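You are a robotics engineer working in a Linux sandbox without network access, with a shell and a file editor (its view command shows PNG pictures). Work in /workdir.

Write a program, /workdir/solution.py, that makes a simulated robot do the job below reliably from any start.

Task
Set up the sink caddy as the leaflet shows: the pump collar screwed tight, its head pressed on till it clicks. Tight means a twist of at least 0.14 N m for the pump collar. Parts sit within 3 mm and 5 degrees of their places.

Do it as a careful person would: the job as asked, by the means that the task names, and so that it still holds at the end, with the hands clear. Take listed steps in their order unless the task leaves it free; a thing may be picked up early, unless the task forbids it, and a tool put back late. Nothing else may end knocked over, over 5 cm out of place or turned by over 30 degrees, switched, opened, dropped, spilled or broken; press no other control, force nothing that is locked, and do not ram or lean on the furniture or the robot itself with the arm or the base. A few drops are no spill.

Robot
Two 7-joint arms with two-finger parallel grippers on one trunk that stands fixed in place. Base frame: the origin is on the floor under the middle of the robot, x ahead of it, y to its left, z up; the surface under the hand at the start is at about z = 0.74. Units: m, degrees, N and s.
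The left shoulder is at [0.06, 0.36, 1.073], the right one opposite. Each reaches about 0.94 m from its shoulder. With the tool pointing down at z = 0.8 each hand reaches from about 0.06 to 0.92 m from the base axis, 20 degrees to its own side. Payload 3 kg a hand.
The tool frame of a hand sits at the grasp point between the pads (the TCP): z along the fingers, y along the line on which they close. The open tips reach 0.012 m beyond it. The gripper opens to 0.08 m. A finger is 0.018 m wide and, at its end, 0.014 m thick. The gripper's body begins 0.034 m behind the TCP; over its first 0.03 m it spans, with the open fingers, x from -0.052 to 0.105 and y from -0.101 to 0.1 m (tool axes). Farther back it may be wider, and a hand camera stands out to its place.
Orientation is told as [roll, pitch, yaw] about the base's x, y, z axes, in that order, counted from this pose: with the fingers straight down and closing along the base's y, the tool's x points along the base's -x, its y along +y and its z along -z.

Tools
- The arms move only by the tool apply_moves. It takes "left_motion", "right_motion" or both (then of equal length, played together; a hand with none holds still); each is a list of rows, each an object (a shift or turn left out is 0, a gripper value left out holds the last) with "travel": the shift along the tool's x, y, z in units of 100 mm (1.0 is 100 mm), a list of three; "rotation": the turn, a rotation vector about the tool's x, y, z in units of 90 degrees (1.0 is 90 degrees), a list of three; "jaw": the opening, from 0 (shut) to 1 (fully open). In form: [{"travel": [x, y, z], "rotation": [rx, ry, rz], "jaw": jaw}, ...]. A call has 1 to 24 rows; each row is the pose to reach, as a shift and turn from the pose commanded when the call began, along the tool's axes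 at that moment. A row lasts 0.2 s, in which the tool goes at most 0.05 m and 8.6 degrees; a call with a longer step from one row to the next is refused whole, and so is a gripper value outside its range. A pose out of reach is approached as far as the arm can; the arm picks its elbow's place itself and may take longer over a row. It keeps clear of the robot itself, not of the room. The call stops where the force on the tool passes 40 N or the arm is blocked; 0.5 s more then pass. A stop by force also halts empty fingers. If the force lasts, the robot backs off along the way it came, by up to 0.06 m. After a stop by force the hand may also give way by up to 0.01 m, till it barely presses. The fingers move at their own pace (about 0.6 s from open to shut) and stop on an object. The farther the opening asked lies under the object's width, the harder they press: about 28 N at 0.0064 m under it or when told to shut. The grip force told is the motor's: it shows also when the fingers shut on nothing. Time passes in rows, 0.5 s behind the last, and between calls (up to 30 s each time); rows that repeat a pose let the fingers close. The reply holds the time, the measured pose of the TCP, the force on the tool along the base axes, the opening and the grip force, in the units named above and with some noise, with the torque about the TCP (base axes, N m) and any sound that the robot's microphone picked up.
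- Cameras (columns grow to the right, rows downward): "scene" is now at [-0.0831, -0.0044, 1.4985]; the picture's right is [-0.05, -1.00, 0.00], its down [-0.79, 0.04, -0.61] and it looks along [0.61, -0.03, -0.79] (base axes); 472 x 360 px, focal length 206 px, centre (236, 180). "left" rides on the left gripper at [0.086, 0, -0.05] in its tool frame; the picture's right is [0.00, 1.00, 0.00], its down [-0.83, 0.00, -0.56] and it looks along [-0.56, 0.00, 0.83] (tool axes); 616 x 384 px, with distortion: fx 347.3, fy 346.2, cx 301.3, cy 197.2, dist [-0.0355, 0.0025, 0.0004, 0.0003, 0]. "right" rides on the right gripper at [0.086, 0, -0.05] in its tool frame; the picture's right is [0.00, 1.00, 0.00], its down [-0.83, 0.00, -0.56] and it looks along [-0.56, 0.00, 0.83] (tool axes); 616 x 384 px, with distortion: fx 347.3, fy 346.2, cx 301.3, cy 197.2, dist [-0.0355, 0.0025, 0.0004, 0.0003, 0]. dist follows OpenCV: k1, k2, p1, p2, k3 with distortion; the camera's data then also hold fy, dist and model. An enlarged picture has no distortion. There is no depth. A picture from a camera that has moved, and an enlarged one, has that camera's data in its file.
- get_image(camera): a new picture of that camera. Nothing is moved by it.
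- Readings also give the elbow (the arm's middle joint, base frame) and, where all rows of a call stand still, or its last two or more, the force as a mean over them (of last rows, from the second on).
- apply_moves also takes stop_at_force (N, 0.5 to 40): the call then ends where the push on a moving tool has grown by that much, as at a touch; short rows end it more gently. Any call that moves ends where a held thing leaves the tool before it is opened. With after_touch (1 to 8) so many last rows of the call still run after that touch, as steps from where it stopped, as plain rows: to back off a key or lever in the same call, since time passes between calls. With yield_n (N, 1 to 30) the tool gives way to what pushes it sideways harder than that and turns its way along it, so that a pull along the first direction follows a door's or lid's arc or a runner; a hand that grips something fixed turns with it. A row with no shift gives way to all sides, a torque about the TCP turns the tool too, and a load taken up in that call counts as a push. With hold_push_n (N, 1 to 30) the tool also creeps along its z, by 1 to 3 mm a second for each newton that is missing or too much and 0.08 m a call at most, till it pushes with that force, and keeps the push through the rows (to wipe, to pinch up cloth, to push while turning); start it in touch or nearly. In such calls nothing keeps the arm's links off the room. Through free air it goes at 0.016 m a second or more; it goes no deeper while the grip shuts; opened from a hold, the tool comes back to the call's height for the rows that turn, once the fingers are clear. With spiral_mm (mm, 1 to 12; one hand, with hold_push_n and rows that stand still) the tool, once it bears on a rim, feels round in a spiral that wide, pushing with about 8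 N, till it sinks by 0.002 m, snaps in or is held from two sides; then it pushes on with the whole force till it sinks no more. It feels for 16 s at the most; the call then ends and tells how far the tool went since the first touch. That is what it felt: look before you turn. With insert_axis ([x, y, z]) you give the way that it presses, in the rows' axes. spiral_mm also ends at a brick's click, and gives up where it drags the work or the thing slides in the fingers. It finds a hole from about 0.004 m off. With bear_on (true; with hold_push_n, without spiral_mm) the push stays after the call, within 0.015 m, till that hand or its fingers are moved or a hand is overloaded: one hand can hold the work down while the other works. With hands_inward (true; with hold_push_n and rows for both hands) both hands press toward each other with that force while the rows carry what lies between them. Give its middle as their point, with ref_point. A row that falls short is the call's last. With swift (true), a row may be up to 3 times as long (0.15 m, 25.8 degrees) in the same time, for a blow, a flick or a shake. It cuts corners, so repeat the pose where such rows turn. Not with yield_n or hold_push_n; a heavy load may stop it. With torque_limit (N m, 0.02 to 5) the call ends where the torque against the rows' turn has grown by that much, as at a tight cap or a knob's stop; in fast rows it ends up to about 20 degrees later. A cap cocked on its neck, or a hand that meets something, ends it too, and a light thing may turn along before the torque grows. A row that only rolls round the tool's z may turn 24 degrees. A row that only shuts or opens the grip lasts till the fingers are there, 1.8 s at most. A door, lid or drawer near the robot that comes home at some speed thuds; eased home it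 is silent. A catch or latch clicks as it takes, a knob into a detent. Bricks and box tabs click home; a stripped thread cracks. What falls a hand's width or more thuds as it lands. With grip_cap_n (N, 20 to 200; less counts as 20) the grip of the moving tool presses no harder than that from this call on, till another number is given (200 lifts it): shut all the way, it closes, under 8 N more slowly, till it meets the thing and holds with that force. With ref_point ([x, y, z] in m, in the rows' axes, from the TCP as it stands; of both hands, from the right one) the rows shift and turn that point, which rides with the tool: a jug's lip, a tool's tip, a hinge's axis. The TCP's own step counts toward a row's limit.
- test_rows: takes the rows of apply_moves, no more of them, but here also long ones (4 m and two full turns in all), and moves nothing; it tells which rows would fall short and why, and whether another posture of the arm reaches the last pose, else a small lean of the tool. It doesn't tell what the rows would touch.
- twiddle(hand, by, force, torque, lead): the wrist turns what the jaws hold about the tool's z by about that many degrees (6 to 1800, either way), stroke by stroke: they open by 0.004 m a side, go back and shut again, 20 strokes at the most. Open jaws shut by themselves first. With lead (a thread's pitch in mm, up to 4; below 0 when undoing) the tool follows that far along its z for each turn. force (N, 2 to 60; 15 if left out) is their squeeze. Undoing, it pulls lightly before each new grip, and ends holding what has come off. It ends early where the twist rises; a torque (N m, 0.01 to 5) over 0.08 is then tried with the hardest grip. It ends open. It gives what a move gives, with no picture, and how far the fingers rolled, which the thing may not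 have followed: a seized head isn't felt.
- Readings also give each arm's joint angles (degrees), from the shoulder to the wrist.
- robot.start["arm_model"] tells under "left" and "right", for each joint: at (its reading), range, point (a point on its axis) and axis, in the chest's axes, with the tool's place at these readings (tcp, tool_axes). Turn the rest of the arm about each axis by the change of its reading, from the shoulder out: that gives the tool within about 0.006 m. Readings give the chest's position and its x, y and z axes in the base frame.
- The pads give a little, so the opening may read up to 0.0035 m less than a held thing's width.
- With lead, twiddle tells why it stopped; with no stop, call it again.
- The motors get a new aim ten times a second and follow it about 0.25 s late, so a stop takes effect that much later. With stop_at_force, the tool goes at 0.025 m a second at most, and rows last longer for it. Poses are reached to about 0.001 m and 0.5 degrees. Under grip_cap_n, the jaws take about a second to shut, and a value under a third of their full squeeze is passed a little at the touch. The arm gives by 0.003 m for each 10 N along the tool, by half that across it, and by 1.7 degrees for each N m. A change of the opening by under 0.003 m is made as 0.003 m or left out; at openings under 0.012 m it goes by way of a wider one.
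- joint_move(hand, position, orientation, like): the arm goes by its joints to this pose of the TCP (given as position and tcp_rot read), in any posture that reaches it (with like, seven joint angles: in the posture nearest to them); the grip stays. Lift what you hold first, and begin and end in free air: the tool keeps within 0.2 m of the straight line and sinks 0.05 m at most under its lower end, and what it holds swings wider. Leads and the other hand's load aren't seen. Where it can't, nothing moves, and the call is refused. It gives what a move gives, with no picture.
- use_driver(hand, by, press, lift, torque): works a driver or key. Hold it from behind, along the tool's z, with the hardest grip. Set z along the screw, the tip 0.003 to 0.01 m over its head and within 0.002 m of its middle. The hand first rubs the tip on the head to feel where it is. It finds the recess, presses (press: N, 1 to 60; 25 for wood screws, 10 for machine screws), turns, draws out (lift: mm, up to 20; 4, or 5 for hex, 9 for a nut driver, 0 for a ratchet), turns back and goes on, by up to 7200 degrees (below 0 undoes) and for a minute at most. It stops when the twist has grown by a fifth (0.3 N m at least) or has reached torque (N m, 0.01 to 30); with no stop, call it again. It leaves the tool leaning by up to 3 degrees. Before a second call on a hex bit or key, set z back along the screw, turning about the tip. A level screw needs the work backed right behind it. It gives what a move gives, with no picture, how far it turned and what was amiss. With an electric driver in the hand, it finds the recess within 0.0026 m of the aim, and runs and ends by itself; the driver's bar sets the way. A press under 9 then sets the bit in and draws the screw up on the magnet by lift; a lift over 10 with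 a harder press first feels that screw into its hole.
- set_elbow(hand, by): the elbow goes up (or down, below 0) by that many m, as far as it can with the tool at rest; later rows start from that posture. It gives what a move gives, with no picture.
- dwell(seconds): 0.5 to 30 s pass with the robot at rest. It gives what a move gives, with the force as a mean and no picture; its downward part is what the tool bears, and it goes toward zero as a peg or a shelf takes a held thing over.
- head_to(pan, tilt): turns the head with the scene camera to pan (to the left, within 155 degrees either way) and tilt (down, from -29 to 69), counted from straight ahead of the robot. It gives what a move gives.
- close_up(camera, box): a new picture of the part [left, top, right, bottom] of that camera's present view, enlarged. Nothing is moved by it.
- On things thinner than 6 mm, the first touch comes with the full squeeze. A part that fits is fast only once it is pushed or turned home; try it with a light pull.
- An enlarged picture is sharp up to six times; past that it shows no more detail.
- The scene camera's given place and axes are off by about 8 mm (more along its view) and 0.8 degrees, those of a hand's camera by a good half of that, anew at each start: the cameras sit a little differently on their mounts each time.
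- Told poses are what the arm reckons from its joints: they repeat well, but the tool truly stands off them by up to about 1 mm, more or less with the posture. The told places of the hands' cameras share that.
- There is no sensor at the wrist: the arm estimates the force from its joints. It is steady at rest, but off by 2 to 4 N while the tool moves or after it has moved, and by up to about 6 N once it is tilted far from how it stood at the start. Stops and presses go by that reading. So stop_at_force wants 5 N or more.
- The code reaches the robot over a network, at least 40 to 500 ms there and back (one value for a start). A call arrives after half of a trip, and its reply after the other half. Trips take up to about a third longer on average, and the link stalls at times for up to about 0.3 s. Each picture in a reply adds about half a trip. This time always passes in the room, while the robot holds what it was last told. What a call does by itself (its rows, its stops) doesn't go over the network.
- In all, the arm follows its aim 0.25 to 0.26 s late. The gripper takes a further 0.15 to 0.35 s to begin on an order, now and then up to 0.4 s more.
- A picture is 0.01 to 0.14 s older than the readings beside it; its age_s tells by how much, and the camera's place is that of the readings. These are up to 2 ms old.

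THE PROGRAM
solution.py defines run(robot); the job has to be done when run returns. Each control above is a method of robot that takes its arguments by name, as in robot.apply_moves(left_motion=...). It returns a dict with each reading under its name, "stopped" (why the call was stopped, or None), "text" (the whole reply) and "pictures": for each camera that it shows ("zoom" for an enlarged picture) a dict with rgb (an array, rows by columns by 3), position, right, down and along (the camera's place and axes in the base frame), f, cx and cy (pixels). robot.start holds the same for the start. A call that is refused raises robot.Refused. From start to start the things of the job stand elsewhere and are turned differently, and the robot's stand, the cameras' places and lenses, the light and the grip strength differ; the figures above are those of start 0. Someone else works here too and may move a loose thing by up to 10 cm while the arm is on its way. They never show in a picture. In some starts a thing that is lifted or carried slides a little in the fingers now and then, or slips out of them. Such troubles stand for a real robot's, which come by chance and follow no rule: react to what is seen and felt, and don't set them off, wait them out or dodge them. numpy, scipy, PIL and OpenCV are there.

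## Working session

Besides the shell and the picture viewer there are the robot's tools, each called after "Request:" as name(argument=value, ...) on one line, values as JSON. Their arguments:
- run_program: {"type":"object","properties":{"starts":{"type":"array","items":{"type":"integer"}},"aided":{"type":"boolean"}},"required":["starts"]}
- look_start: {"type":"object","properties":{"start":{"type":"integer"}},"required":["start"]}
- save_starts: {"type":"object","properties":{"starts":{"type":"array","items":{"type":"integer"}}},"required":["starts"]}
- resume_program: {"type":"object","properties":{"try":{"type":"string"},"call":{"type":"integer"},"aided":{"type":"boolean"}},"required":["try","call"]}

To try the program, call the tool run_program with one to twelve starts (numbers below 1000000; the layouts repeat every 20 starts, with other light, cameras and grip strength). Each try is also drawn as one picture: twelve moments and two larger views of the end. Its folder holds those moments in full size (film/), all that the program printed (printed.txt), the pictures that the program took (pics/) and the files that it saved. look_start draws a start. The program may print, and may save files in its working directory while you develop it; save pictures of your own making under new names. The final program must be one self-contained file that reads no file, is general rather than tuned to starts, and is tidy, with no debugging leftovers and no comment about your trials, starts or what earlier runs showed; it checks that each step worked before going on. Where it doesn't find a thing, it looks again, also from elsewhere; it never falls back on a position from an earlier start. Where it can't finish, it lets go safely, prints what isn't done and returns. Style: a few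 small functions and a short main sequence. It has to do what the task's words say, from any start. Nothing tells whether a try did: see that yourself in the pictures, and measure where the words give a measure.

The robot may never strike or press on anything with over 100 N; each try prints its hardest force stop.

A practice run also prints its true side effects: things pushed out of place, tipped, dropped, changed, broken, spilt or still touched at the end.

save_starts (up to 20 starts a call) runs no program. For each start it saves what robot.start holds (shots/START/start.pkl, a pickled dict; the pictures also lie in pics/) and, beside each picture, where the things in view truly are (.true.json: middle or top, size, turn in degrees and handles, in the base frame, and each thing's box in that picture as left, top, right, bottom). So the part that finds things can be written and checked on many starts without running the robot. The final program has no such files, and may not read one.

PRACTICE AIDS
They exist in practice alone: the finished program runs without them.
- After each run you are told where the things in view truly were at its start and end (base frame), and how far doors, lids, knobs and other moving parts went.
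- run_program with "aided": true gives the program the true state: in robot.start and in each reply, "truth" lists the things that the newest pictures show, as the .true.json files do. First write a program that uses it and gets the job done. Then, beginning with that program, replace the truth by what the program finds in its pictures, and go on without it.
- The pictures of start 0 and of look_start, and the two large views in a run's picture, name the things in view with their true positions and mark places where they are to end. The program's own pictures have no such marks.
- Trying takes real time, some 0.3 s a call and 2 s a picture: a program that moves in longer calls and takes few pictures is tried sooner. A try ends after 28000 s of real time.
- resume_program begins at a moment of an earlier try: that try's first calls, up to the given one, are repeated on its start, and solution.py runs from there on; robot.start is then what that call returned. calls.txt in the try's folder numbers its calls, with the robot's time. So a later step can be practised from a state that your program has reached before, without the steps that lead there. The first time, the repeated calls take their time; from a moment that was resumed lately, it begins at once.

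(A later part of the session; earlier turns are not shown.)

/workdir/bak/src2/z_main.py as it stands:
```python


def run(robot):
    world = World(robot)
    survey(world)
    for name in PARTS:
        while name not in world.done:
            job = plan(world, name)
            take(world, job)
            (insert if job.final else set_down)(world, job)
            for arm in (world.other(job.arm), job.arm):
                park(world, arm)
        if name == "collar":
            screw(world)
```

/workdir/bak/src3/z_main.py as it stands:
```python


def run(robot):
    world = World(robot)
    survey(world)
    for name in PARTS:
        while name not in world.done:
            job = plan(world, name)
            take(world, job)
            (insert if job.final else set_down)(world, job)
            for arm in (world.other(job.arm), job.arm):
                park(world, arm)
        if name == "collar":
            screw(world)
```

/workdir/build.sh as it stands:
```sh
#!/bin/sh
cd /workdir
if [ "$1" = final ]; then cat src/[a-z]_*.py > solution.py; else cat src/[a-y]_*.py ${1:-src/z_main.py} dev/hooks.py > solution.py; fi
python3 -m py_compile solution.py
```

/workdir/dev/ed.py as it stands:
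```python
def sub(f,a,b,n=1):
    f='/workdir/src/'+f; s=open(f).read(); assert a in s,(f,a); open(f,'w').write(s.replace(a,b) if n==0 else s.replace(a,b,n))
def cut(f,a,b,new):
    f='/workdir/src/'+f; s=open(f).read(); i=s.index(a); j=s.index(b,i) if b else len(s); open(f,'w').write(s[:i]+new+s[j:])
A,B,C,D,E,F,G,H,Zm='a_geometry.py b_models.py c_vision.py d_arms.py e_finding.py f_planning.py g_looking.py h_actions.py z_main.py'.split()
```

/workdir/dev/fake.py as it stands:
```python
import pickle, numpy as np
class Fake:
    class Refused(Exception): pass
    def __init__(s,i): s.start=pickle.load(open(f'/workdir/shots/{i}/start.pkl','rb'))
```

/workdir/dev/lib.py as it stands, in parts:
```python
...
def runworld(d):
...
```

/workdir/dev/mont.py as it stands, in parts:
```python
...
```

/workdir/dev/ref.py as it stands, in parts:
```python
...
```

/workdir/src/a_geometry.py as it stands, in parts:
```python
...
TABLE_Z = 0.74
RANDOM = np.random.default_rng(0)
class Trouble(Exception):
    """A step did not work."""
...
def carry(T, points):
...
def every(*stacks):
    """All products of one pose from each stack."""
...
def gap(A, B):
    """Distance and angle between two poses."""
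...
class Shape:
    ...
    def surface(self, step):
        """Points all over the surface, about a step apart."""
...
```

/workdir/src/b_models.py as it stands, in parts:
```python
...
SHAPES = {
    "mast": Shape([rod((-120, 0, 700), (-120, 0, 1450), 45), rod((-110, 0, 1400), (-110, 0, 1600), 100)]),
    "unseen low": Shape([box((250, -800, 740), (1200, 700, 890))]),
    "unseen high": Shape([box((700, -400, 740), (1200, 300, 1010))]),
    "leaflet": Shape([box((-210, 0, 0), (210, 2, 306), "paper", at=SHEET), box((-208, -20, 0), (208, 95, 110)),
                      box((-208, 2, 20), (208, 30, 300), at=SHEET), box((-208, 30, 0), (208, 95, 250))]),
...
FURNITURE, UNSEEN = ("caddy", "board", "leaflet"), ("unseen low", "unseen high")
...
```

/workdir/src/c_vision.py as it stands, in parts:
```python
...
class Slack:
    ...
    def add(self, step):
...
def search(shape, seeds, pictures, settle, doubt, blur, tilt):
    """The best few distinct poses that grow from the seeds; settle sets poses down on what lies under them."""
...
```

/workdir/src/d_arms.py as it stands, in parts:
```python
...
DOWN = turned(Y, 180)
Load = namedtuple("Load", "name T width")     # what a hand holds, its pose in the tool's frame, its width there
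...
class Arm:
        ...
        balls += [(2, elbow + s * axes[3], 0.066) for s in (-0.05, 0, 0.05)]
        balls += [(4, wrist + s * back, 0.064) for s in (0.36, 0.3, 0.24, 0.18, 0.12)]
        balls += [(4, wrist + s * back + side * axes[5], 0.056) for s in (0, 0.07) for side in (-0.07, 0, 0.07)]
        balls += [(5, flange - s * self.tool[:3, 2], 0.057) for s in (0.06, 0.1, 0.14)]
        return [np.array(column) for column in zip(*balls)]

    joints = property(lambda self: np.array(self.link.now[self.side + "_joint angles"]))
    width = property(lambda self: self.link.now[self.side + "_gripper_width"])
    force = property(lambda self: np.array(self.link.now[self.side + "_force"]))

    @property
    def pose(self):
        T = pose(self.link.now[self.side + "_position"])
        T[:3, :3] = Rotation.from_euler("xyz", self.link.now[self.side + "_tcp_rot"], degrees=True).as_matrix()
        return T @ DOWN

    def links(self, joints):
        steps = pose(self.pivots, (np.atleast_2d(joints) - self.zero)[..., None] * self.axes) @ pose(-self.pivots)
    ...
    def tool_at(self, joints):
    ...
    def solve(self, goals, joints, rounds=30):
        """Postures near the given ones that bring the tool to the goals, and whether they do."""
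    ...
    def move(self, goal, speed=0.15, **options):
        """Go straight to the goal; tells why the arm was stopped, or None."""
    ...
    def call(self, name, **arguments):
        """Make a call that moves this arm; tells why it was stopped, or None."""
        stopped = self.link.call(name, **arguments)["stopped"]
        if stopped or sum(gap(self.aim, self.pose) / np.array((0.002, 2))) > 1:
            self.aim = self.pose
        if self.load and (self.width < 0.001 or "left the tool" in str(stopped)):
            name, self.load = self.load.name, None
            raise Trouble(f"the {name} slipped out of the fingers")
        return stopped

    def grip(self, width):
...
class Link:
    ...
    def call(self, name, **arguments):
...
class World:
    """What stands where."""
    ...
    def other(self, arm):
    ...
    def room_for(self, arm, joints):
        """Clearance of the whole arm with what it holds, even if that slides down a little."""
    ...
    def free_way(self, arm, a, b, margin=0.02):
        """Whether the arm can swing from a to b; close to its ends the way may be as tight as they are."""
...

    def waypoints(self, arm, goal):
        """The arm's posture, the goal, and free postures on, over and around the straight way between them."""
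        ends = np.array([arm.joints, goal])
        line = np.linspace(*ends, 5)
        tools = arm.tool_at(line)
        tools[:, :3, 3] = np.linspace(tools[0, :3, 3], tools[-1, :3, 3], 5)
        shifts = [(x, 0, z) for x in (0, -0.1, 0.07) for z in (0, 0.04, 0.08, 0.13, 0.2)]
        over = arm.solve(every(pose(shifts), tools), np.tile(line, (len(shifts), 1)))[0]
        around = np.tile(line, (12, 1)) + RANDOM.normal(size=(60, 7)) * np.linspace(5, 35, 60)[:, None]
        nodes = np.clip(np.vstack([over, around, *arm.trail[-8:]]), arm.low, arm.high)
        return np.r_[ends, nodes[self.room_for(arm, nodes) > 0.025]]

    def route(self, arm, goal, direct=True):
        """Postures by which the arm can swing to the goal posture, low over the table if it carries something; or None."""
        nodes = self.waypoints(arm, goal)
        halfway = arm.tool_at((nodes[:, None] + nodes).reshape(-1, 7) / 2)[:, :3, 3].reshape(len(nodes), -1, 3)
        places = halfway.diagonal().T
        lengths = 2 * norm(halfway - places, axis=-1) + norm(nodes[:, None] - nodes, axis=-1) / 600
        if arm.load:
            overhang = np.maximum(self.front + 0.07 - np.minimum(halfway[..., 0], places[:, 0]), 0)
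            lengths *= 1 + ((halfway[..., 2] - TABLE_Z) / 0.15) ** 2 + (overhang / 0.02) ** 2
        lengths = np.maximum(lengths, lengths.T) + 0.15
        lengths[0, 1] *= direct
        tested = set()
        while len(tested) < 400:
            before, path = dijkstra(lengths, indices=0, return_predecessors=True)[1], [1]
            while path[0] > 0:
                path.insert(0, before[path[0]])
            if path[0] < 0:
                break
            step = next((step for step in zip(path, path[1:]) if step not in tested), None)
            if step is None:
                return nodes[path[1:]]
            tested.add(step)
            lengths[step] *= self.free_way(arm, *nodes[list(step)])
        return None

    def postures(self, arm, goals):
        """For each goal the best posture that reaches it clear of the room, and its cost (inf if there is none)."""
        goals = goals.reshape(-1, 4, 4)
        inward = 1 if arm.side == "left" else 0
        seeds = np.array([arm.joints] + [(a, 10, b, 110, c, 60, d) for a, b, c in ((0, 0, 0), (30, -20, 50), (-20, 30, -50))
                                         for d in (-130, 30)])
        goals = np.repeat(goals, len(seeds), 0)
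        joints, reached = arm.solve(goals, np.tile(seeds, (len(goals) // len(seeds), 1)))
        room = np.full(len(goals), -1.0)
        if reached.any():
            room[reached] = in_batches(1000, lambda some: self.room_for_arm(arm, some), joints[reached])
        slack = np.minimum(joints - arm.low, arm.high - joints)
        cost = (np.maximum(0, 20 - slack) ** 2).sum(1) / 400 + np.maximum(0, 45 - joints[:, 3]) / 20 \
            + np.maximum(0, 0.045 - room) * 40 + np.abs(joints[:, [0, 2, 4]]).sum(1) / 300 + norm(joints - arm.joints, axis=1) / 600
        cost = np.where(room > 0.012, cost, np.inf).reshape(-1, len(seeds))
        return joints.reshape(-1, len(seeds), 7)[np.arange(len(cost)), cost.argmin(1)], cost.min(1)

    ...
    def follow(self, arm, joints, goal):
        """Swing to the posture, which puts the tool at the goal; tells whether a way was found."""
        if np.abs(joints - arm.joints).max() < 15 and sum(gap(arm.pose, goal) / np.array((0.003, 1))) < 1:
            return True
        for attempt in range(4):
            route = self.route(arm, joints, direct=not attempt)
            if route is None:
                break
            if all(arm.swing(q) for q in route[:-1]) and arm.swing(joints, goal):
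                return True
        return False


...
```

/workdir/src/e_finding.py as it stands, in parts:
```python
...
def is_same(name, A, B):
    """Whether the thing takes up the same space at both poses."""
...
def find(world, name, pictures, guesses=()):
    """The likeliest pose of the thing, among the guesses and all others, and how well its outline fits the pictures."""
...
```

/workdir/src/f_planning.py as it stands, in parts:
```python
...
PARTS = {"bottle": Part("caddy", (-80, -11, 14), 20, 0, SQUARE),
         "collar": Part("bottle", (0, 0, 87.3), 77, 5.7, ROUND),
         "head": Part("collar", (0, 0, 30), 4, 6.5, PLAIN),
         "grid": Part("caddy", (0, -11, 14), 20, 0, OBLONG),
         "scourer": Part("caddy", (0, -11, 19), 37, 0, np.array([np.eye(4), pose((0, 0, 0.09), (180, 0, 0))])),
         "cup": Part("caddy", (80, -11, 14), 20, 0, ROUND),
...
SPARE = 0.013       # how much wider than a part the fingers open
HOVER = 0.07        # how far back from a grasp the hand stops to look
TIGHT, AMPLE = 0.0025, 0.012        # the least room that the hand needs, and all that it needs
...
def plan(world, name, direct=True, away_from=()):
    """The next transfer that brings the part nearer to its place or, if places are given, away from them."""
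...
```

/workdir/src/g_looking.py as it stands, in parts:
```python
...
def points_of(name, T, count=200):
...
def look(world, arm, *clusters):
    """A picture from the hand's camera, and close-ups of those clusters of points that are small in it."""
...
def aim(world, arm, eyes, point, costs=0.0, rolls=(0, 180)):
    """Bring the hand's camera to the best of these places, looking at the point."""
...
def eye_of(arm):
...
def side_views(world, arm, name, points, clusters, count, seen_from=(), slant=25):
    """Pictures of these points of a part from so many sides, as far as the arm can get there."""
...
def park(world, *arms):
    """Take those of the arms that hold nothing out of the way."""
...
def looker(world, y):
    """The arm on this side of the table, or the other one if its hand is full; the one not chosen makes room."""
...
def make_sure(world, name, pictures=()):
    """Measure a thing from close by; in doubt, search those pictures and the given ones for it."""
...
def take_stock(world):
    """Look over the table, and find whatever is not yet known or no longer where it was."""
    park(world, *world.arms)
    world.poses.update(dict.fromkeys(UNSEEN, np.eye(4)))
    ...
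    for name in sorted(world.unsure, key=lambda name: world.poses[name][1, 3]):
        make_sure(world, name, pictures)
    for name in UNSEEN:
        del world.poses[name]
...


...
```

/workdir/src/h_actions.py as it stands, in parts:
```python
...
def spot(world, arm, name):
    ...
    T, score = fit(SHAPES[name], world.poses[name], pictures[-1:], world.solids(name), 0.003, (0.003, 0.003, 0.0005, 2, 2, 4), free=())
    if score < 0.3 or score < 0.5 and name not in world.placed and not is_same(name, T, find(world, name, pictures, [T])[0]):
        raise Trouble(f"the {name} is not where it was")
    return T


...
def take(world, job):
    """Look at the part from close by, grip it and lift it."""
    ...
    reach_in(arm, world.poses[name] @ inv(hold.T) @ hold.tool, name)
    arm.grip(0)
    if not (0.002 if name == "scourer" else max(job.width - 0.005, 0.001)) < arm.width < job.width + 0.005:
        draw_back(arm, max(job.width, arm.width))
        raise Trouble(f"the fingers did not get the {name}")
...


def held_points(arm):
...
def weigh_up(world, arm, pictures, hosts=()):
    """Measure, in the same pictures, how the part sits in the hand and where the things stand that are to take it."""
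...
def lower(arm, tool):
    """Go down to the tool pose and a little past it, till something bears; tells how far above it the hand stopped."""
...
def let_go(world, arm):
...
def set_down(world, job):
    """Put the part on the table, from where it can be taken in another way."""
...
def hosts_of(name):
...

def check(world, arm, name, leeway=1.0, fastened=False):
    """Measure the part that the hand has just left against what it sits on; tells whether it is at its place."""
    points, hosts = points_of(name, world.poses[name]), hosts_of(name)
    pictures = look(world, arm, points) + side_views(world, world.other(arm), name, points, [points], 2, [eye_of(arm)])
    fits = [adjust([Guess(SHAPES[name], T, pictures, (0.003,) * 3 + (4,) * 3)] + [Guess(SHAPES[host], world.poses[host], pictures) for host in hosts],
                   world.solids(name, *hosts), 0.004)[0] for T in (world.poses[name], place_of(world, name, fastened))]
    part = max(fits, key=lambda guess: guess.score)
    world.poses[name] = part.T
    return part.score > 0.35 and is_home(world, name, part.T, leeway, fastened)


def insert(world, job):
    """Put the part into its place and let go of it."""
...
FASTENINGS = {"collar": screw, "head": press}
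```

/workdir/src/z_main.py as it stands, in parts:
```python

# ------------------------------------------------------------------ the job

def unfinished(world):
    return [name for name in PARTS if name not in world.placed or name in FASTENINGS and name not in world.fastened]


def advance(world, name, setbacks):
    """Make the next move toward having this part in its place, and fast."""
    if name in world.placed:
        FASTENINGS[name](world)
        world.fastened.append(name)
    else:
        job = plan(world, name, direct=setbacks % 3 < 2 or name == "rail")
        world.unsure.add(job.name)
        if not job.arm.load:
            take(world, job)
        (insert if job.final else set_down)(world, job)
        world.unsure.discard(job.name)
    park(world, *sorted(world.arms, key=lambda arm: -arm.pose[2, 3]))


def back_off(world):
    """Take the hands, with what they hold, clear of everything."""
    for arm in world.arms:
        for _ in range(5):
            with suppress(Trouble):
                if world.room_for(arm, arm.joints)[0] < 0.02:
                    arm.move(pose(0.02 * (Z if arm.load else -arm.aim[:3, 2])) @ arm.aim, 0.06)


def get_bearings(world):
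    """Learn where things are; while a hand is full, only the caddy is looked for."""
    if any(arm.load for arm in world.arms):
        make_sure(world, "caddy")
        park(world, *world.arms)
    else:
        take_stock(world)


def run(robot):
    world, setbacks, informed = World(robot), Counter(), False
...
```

```bash
cd /workdir && cat > dev/carry.py <<'E'
import sys,re,glob
for f in sorted(glob.glob('/workdir/runs/%s*/log.txt'%sys.argv[1])):
    out=[]; side=None
    for l in open(f):
        m=re.search(r'PLAN (\w+) (\w)',l)
        if m: name,side,st,pts=m.group(1),m.group(2),0,[]
        if not side: continue
        if st==0 and 'apply %s 1 jaw'%side in l and float(re.search(r'w [\d.]+ ([\d.]+)',l).group(1))>2: st=1
        elif st==1 and (' joint '+side in l or ' apply '+side in l): pts.append(eval(re.search(r'p (\[.*?\])',l).group(1)))
        if st==1 and ('short' in l or 'TROUBLE the' in l):
            st=2; out.append('%s %.0f/%.0f'%(name[:3],100*(max(p[2] for p in pts)-pts[-1][2]),100*min(p[0] for p in pts)))
    print(f.split('/')[-2],' '.join(out))
E
python3 dev/carry.py 018; cd runs/018_start12; python3 ../../dev/mont.py ../../m.png 3 520 o221.jpg o243.jpg o245.jpg o249.jpg o251.jpg o253.jpg; cat ../../dev/t11.py | head -20
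```

```text
018_start11 bot 6/41 col 11/33 col 12/43 hea 4/43 gri 15/45 sco 10/39 sco 8/43 cup 10/41 bru 15/55 rai 7/60
018_start12 bot 4/58 col 16/47 col 12/48 hea 5/58 gri 15/53 sco 12/48 sco 11/48 cup 10/44 bru 8/45 rai 7/63
018_start2 bot 6/45 col 12/58 hea 6/47 gri 70/46 sco 19/48 sco 8/48 sco 8/57 cup 11/45 bru 8/55 rai 7/63
018_start3 bot 7/55 col 20/48 col 12/48 hea 6/46 gri 18/48 gri 10/48 sco 15/48 sco 0/48
018_start6 bot 5/57 col 12/58 hea 5/57 gri 14/43 sco 11/43 sco 11/43 cup 10/40 bru 8/42 rai 5/60
018_start8 bot 5/49 col 12/50 hea 5/50 gri 13/40
from ref import *
from fake import Fake
def mkworld(i):
    R=refs(i); w=World(Fake(i)); w.poses.update(R); w.wall=R['board'][1,3]+(0.395 if i in(1,14,17) else 0.412); w.front=R['board'][0,3]-0.2
    for a,p in zip(w.arms,[(0.3,0.38,1.18),(0.3,-0.5,1.15)]):
        q,c=w.postures(a,pose(p)@DOWN); w.link.now[a.side+'_joint angles']=q[0]
    return w
if __name__=='__main__':
  for i in eval(sys.argv[1]):
    w=mkworld(i); txt=[]; t=time.time()
    for n in PARTS:
        T=w.poses.pop(n); G=place_of(w,n)
        a=holding_costs(w,n,T,way_out(w,n,T)); b=holding_costs(w,n,G,Z*(PARTS[n][2]+15)/1000,wanted=np.isfinite(a[0]).any((0,1)))
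        tr=Transfer(w,n,a,b); w.poses[n]=G
        txt.append('%s %s%.1f %.0f/%.0f'%(n[:3],tr.arm.side[0],tr.cost,180-lean(tr.take),180-lean(tr.put)) if np.isfinite(tr.cost) else '%s --(%.1f)'%(n[:3].upper(),a[0].min()))
    print(i,'|'.join(txt),'%.0fs'%(time.time()-t),flush=True)
```

View /workdir/m.png

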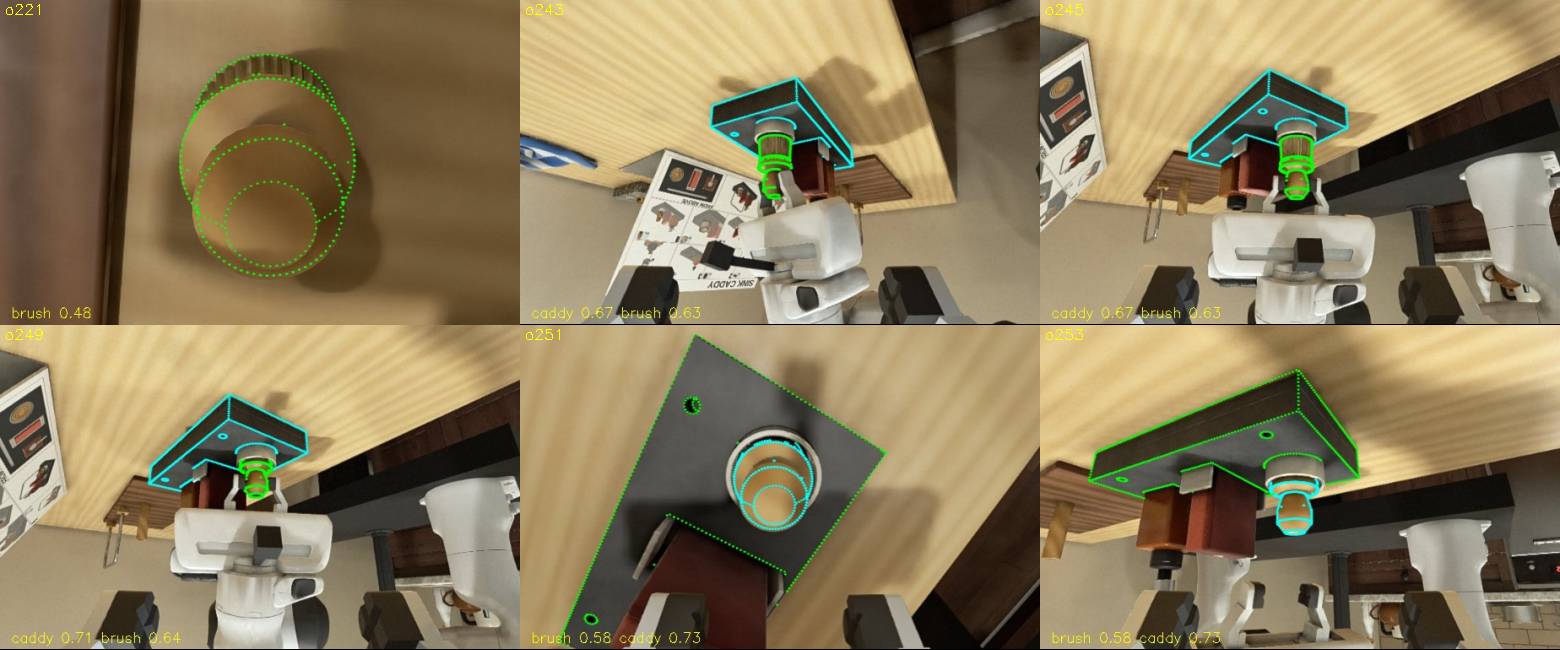

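```bash
cd /workdir && sed -n '/PLAN grid/,/short grid/p' runs/018_start2/log.txt | grep -v "TROUBLE\|fit" | cut -c1-110 | head -42; cat dev/fake.py | head -40
```

```text
 776.7 #362 PLAN grid right w 3 tilt 0/0 final 0s
 778.4 #363     apply r 1 jaw  p [0.2996, -0.4999, 1.1501] F [-0.2, 0.4, -0.2] w 0.0161 0.0  
 780.4 #364     joint r 0   p [0.4121, -0.3243, 1.1077] F [0.3, 1.0, -1.3] w 0.0161 0.1  
 782.2 #365     joint r 0   p [0.3783, -0.0846, 1.0431] F [0.0, 0.1, -0.9] w 0.0161 0.1  
 784.5 #366     joint r 0   p [0.4887, 0.1454, 1.0196] F [0.3, -0.8, -0.3] w 0.0161 0.0  
 786.9 #367     joint r 0   p [0.4571, 0.3294, 0.8556] F [0.6, -0.9, -1.5] w 0.0161 0.0  
 790.4 #371     apply r 2   p [0.4569, 0.3301, 0.836] F [-1.7, 0.1, -0.2] w 0.0161 0.0  
 793.2 #372     apply r 2  {'stop_at_force': 8} p [0.457, 0.3301, 0.7857] F [0.3, -0.2, 0.2] w 0.0161 0.1  
 794.6 #373     apply r 1 jaw  p [0.4569, 0.3301, 0.7857] F [-0.1, -0.1, 0.4] w 0.004 38.8  
 796.4 #374     apply r 5   p [0.4567, 0.3295, 0.8602] F [0.1, 1.7, -2.1] w 0.004 39.5  
 803.5 #378     joint r 0   p [0.642, 0.2727, 1.1635] F [1.5, -1.3, -2.3] w 0.004 38.9  
 805.9 #379     joint r 0   p [0.7025, 0.1029, 1.4854] F [-0.4, -0.3, 0.3] w 0.004 38.2  
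 808.5 #380     joint r 0   p [0.7702, -0.0238, 1.167] F [-0.7, 0.9, -1.0] w 0.004 38.9  
 810.6 #381     joint r 0   p [0.6793, -0.2315, 0.9313] F [0.3, 1.6, -0.5] w 0.004 39.5  
 812.1 #382     joint r 0   p [0.6094, -0.2304, 0.8521] F [0.2, 1.4, -1.9] w 0.004 39.3  
 817.5 #386     joint l 0   p [0.2526, 0.1334, 1.0399] F [0.5, 1.3, 1.1] w 0.0378 0.0  
 820.8 #387     joint l 0   p [0.4028, -0.1901, 0.8818] F [-0.3, 2.2, 5.0] w 0.0378 0.2  
 826.6 #391     apply r 2  {'stop_at_force': 10} p [0.6092, -0.23, 0.8127] F [-0.1, 0.5, -0.1] w 0.004 39.4  
 826.6 #391          off [0.3, 1.0, 0.7] [0.2, -0.0, -0.0]
 827.6 #392     joint r 0   p [0.6089, -0.2299, 0.8127] F [-0.1, 0.5, 0.0] w 0.004 39.0  
 831.8 #396     joint l 0   p [0.4051, -0.2231, 0.8712] F [0.8, 3.0, 4.1] w 0.0378 0.1  
 831.8 #397 REFUSED joint_move was refused: it found no way there; nothing moved
 833.3 #398     joint l 0   p [0.4067, -0.2392, 0.8657] F [3.0, 1.6, 3.3] w 0.0378 0.0  
 833.3 #399 REFUSED joint_move was refused: it found no way there; nothing moved
 833.3 #400 REFUSED joint_move was refused: it found no way there; nothing moved
 833.3 #401 REFUSED joint_move was refused: it found no way there; nothing moved
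 836.2 #402     joint l 0   p [0.3102, -0.1716, 0.9291] F [1.3, 2.6, 3.4] w 0.0378 0.1  
 841.7 #406     joint l 0   p [0.3345, -0.0291, 0.8199] F [3.1, 0.9, -0.4] w 0.0378 0.0  
 844.0 #407     joint l 0   p [0.4236, -0.0077, 0.9352] F [1.3, 1.4, 1.6] w 0.0378 0.1  
 849.8 #411     joint r 0   p [0.6091, -0.2314, 0.8114] F [0.2, -0.6, -1.5] w 0.004 38.8  
 851.6 #412     apply r 5  {'stop_at_force': 6} p [0.609, -0.2313, 0.8046] F [1.3, -0.3, -0.4] w 0.004 39.2  
 853.0 #413     apply r 3  {'stop_at_force': 6} p [0.6091, -0.2312, 0.7936] F [0.7, -0.1, 0.7] w 0.004 39.5  
 855.2 #414     apply r 7  {'stop_at_force': 6} p [0.6092, -0.2309, 0.7879] F [-1.0, 0.1, -0.7] w 0.004 38.7  
 855.2 #414 short grid 0.0
import pickle, numpy as np
class Fake:
    class Refused(Exception): pass
    def __init__(s,i): s.start=pickle.load(open(f'/workdir/shots/{i}/start.pkl','rb'))
```

```bash
cd /workdir/dev && cat > t40.py <<'E'
from lib import *
def state(d,call):
    w,Ps,D=runworld(d); P=[P for P in Ps if P.data['call']<=call][-1]
    w.poses=dict(P.poses); w.placed=list(P.done)
    for a,q,(T,wd,load) in zip(w.arms,P.data['joints'],P.tools):
        n=w.link.now; n[a.side+'_joint angles']=q; n[a.side+'_position']=T[:3,3]; n[a.side+'_gripper_width']=wd
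        n[a.side+'_tcp_rot']=Rotation.from_matrix((T@DOWN)[:3,:3]).as_euler('xyz',degrees=True); a.load=load and Load(*load); a.aim=T
    return w
if __name__=='__main__':
    w=state('018_start2',390); print(w.arms[1].joints)
    qb=w.arms[1].joints
    w=state('018_start2',377); a=w.arms[1]; print(a.joints, a.load.name)
    print(a.tool_at(np.linspace(a.joints,qb,7))[:,:3,3], w.room_for(a,np.linspace(a.joints,qb,7)))
    for k in range(3):
        r=w.route(a,qb); print(r.round(), a.tool_at(r)[:,:3,3].round(2).tolist())
E
export OPENBLAS_NUM_THREADS=1; python3 t40.py
```

```text
[ 45.8  26.4 -32.  123.4  23.7  36.   97. ]
[ 62.6  65.   -5.3  46.7   4.8  68.7 -14.5] grid
[[ 0.4576  0.3296  0.8603]
 [ 0.518   0.2666  0.8563]
 [ 0.5726  0.1859  0.8553]
 [ 0.6144  0.0902  0.8563]
 [ 0.6374 -0.0157  0.8575]
 [ 0.6368 -0.1252  0.8569]
 [ 0.6102 -0.2303  0.8525]] [ 0.0258 -0.0107  0.0039 -0.0106  0.025  -0.0222  0.0212]
[[ 63.  64.  -2.  47.   2.  71.  -8.]
 [ 57.  58.  -3.  56.  28.  70.  24.]
 [ 70.  52. -20.  75.   1.  86.  20.]
 [ 65.  15. -30. 139.  13.  29.  79.]
 [ 59.  -1. -43. 143.  -1.  38. 113.]
 [ 46.  26. -32. 123.  24.  36.  97.]] [[0.43, 0.34, 0.86], [0.44, 0.32, 0.89], [0.45, 0.13, 0.84], [0.47, -0.09, 0.85], [0.51, -0.23, 0.93], [0.61, -0.23, 0.85]]Traceback (most recent call last):
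  File "/workdir/dev/t40.py", line 15, in <module>
    r=w.route(a,qb); print(r.round(), a.tool_at(r)[:,:3,3].round(2).tolist())
                           ^^^^^^^
AttributeError: 'NoneType' object has no attribute 'round'
```

```bash
cd /workdir/dev && python3 - <<'E'
from ed import *
cut(D,'    def waypoints(','    def postures(','''    def waypoints(self, arm, goal):
        """The arm's posture, the goal, and free postures on, over and around the straight way between them."""
        ends = np.array([arm.joints, goal])
        line = np.linspace(*ends, 7)
        tools = arm.tool_at(line)
        tools[:, :3, 3] = np.linspace(tools[0, :3, 3], tools[-1, :3, 3], 7)
        shifts = [(x, 0, z) for x in (0, -0.07, -0.14, 0.07) for z in (0, 0.03, 0.06, 0.1, 0.15, 0.22)]
        over = arm.solve(every(pose(shifts), tools), np.tile(line, (len(shifts), 1)))[0]
        around = np.tile(line, (9, 1)) + RANDOM.normal(size=(63, 7)) * np.linspace(5, 35, 63)[:, None]
        nodes = np.clip(np.vstack([over, around, *arm.trail[-8:]]), arm.low, arm.high)
        return np.r_[ends, nodes[self.room_for(arm, nodes) > 0.025]]

    def detour(self, arm, goal):
        """Postures by which the arm can swing to the goal posture, low over the table if it carries something; or None."""
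        nodes = self.waypoints(arm, goal)
        places = arm.tool_at(nodes)[:, :3, 3]
        lengths = norm(places[:, None] - places, axis=-1) + norm(nodes[:, None] - nodes, axis=-1) / 600
        risk = 1 + ((places[:, 2] - TABLE_Z) / 0.12) ** 4 + (np.maximum(self.front + 0.08 - places[:, 0], 0) / 0.015) ** 2
        lengths = (0.01 + lengths ** 2) * (np.maximum(risk[:, None], risk) if arm.load else 1)
        lengths[0, 1], tested = 0, set()
        while len(tested) < 400:
            before, path = dijkstra(lengths, indices=0, return_predecessors=True)[1], [1]
            while path[0] > 0:
                path.insert(0, before[path[0]])
            if path[0] < 0:
                break
            step = next((step for step in zip(path, path[1:]) if step not in tested), None)
            if step is None:
                return list(nodes[path[1:]])
            tested.add(step)
            lengths[step] *= self.free_way(arm, *nodes[list(step)])
        return None

    def route(self, arm, goal, hasty):
        """A way to the goal posture, if hasty with as few stops as can be; or None."""
        if hasty and self.free_way(arm, arm.joints, goal):
            return [goal]
        stops, k = self.detour(arm, goal), 0
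        while hasty and stops and k < len(stops) - 1:
            if self.free_way(arm, stops[k - 1] if k else arm.joints, stops[k + 1]):
                del stops[k]
            else:
                k += 1
        return stops

''')
sub(D,'route = self.route(arm, joints, direct=not attempt)','route = self.route(arm, joints, hasty=not attempt)')
E
cat > t41.py <<'E'
from t40 import *
import re
for d in sys.argv[1:]:
    w,Ps,D=runworld(d); out=[]
    for P,Q in zip(Ps,Ps[1:]):
        k=P.cam=='right'
        if P.load and Q.cam==P.cam and Q.load and gap(P.tool,Q.tool)[0]>0.12:
            w.poses=dict(P.poses)
            for a,q,(T,wd,load) in zip(w.arms,P.data['joints'],P.tools):
                n=w.link.now; n[a.side+'_joint angles']=q; n[a.side+'_gripper_width']=wd; a.load=load and Load(*load)
            a=w.arms[k]; t=time.time(); r=w.route(a,Q.data['joints'][k],True)
            if r is None: out.append(a.load.name[:3]+' NONE'); continue
            q=np.vstack([np.linspace(x,y,9) for x,y in zip([a.joints]+r,r)]); T=a.tool_at(q)@a.load.T
            pts=carry(T,SHAPES[a.load.name].surface(0.008)); low=pts[...,2].min(1)-0.74
            out.append('%s n%d h%.0f(%.0f,%.0f) e%.0f %.1fs'%(a.load.name[:3],len(r),100*low.max(),100*low[0],100*low[-1],100*(pts[...,0].mean(1).min()-w.front),time.time()-t))
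    print(d,' | '.join(out),flush=True)
E
python3 t41.py 018_start2 018_start3 018_start6 018_start11 018_start12
```

```text
018_start2 bot n1 h8(7,8) e7 0.0s | col n3 h16(8,16) e20 0.2s | hea n2 h19(7,19) e8 0.1s | gri n6 h20(9,8) e2 1.1s | sco n4 h9(9,4) e6 0.2s | sco n2 h10(7,10) e9 0.1s | cup n4 h12(9,8) e17 0.3s | bru n2 h10(8,10) e17 0.1s | rai n1 h9(9,8) e25 0.0s
018_start3 bot n2 h8(8,8) e12 0.1s | col n3 h9(8,4) e10 0.5s | col n2 h17(7,16) e10 0.1s | hea n2 h19(7,19) e9 0.1s | gri n6 h12(7,4) e7 0.4s | gri n3 h11(7,8) e10 0.2s | sco n3 h10(9,4) e6 0.2s
018_start6 bot n1 h9(9,8) e24 0.0s | col n2 h16(9,16) e21 0.1s | hea n2 h18(9,18) e23 0.1s | gri n6 h15(7,8) e8 0.8s | sco n2 h9(9,4) e7 0.2s | sco n2 h12(8,10) e10 0.2s | cup n3 h11(7,8) e6 0.2s | bru n5 h10(9,10) e12 0.1s | rai n1 h9(9,8) e27 0.0s
018_start11 bot n1 h8(7,8) e8 0.0s | col n3 h9(7,4) e5 0.2s | col n2 h17(7,16) e10 0.1s | hea n3 h19(8,19) e11 0.1s | gri n6 h15(9,8) e7 0.6s | sco n4 h9(9,4) e7 0.2s | sco n2 h10(7,10) e10 0.1s | cup n4 h11(7,8) e8 0.2s | bru n5 h10(7,10) e9 0.2s | rai n1 h9(9,8) e27 0.0s
018_start12 bot n2 h8(7,8) e20 0.2s | col n4 h17(9,4) e10 0.3s | col n2 h16(7,16) e10 0.1s | hea n1 h19(8,19) e19 0.0s | gri n5 h11(9,8) e15 0.4s | sco n6 h10(9,4) e6 0.2s | sco n2 h12(7,10) e10 0.2s | cup n3 h14(7,8) e7 0.5s | bru n4 h10(8,10) e10 0.2s | rai n1 h9(9,8) e25 0.0s
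```

```bash
cd /workdir/dev && python3 - <<'E'
from ed import *
sub(D,'''        places = arm.tool_at(nodes)[:, :3, 3]
''','''        tools = arm.tool_at(nodes)
        places = carry(tools @ arm.load.T, SHAPES[arm.load.name].middle[None])[:, 0] if arm.load else tools[:, :3, 3]
''')
sub(D,'''((places[:, 2] - TABLE_Z) / 0.12) ** 4 + (np.maximum(self.front + 0.08 - places[:, 0], 0) / 0.015) ** 2''','''((places[:, 2] - TABLE_Z) / 0.11) ** 4 + (np.maximum(self.front + 0.12 - places[:, 0], 0) / 0.04) ** 3''')
sub(D,'''    force = property(lambda self: np.array(self.link.now[self.side + "_force"]))
''','''    is_empty = property(lambda self: self.width < 0.001 or self.link.now[self.side + "_finger_force"] < 1)
''')
sub(D,'''        if self.load and (self.width < 0.001 or "left the tool" in str(stopped)):
            name, self.load = self.load.name, None
            raise Trouble(f"the {name} slipped out of the fingers")
''','''        if self.load and (self.is_empty or "left the tool" in str(stopped)):
            self.link.call("dwell", seconds=1)
            if self.is_empty:
                name, self.load = self.load.name, None
                raise Trouble(f"the {name} slipped out of the fingers")
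''')
sub(H,'''    if score < 0.3 or score < 0.5 and name not in world.placed and not is_same(name, T, find(world, name, pictures, [T])[0]):
''','''    other, other_score = find(world, name, pictures, [T]) if 0.3 <= score < 0.5 and name not in world.placed else (T, 0)
    if score < 0.3 or other_score > score + 0.1 and not is_same(name, T, other):
''')
sub(H,'''    arm.grip(0)
    if not (0.002 if name == "scourer" else max(job.width - 0.005, 0.001)) < arm.width < job.width + 0.005:
''','''    held_width = job.width * (SQUASH if name == "scourer" else 1)
    arm.grip(held_width * (name == "scourer"))
    if arm.is_empty or abs(arm.width - held_width) > 0.005:
''')
sub(F,'''HOVER = 0.07 ''','''SQUASH = 0.82       # the share of its width to which the soft scourer is squeezed
HOVER = 0.07 ''')
sub(G,'''        make_sure(world, name, pictures)
    for name in UNSEEN''','''        with suppress(Trouble):
            make_sure(world, name, pictures)
    for name in UNSEEN''')
open('/workdir/src/z_main.py','w').write('''

# ------------------------------------------------------------------ the job

def unfinished(world):
    return [name for name in PARTS if name not in world.placed or name in FASTENINGS and name not in world.fastened]


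def get_bearings(world):
    """Learn where things are; while a hand is full, only how the part sits in it and where the caddy stands."""
    for arm in world.arms:
        if arm.load:
            weigh_up(world, arm, look(world, arm, held_points(arm)))
            make_sure(world, "caddy")
            return park(world, *world.arms)
    take_stock(world)
    for name in ("caddy", unfinished(world)[0]):
        if name in world.unsure:
            raise Trouble(f"the {name} was not found")


def advance(world, name, setbacks):
    """Make the next move toward having this part in its place, and fast."""
    if name in world.placed:
        FASTENINGS[name](world)
        world.fastened.append(name)
    else:
        job = plan(world, name, direct=setbacks % 3 < 2 or name == "rail")
        world.unsure.add(job.name)
        if not job.arm.load:
            take(world, job)
        (insert if job.final else set_down)(world, job)
        world.unsure.discard(job.name)
    park(world, *sorted(world.arms, key=lambda arm: -arm.pose[2, 3]))


def review(world):
    """Look the finished caddy over; the parts that stand loose in it have to be put in again if they have shifted."""
    for name in ("scourer", "brush", "rail"):
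        arm, known = looker(world, -1), world.poses[name]
        if not any(check(world, arm, arm, name, 1.4) for _ in range(2)):
            world.poses[name] = known
            world.placed.remove(name)
            world.unsure.add(name)
    park(world, *world.arms)


def back_off(world):
    """Take the hands, with what they hold, clear of everything."""
    for arm in world.arms:
        for _ in range(5):
            with suppress(Trouble):
                if world.room_for(arm, arm.joints)[0] < 0.02:
                    arm.move(pose(0.02 * (Z if arm.load else -arm.aim[:3, 2])) @ arm.aim, 0.06, stop_at_force=20)


def give_up(world):
    """Put down what a hand holds, on a free spot or else right below, and take the hands away."""
    for arm in world.arms:
        with suppress(Trouble):
            if arm.load:
                set_down(world, plan(world, arm.load.name, away_from=[world.poses["caddy"][:3, 3]]))
        with suppress(Trouble):
            if arm.load:
                lower(arm, pose(Z * (TABLE_Z - held_points(arm)[:, 2].min())) @ arm.aim)
                let_go(world, arm)
    back_off(world)
    with suppress(Trouble):
        park(world, *world.arms)
    print("not done:", ", ".join(unfinished(world)))


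def run(robot):
    world, setbacks, informed = World(robot), Counter(), False
    for _ in range(60):
        if not unfinished(world) or max(setbacks.values(), default=0) > 4:
            break
        name = unfinished(world)[0]
        try:
            if not informed:
                get_bearings(world)
            advance(world, name, setbacks[name])
            if not unfinished(world):
                review(world)
            informed = not world.unsure
        except Trouble as trouble:
            print(trouble)
            setbacks[name], informed = setbacks[name] + 1, False
            back_off(world)
    if unfinished(world):
        give_up(world)
''')
sub(H,'''def check(world, arm, name, leeway=1.0, fastened=False):
    """Measure the part that the hand has just left against what it sits on; tells whether it is at its place."""
    points, hosts = points_of(name, world.poses[name]), hosts_of(name)
    pictures = look(world, arm, points) + side_views(world, world.other(arm), name, points, [points], 2, [eye_of(arm)])
''','''def check(world, arm, name, leeway=1.0, fastened=False):
    """Measure the part that the hand has just left against what it sits on; tells whether it is at its place."""
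    points = points_of(name, world.poses[name])
    pictures = look(world, arm, points) + side_views(world, world.other(arm), name, points, [points], 2, [eye_of(arm)])
    return seen_home(world, name, pictures, leeway, fastened)


def seen_home(world, name, pictures, leeway, fastened=True):
    """Whether the pictures show the part at its place."""
    hosts = hosts_of(name)
''')
cut(Zm,'def review(','def back_off(','''def review(world):
    """Look the finished caddy over; the parts that stand loose in it have to be put in again if they have shifted."""
    for name in ("scourer", "brush", "rail"):
        arm, points = looker(world, world.poses[name][1, 3] + 0.05), points_of(name, world.poses[name])
        if not any(seen_home(world, name, side_views(world, arm, name, points, [points], 2, slant=45), 1.4) for _ in range(2)):
            world.placed.remove(name)
            world.unsure.add(name)
    park(world, *world.arms)


''')
E
cd .. && grep -n "\.force" src/*.py; ./build.sh && cd dev && python3 t41.py 018_start2 018_start11
```

```text
018_start2 bot n1 h8(7,8) e7 0.0s | col n4 h16(8,16) e20 0.2s | hea n2 h19(7,19) e8 0.1s | gri n6 h20(9,8) e5 1.8s | sco n5 h12(9,4) e7 0.3s | sco n2 h10(7,10) e9 0.1s | cup n4 h12(9,8) e17 0.3s | bru n2 h10(8,10) e17 0.1s | rai n1 h9(9,8) e25 0.0s
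018_start11 bot n1 h8(7,8) e8 0.0s | col n4 h10(7,4) e2 0.3s | col n2 h17(7,16) e10 0.1s | hea n3 h19(8,19) e11 0.1s | gri n6 h15(9,8) e7 1.0s | sco n5 h10(9,4) e10 0.2s | sco n2 h10(7,10) e10 0.1s | cup n3 h14(7,8) e8 0.3s | bru n5 h10(7,10) e9 0.2s | rai n1 h9(9,8) e27 0.0s
```

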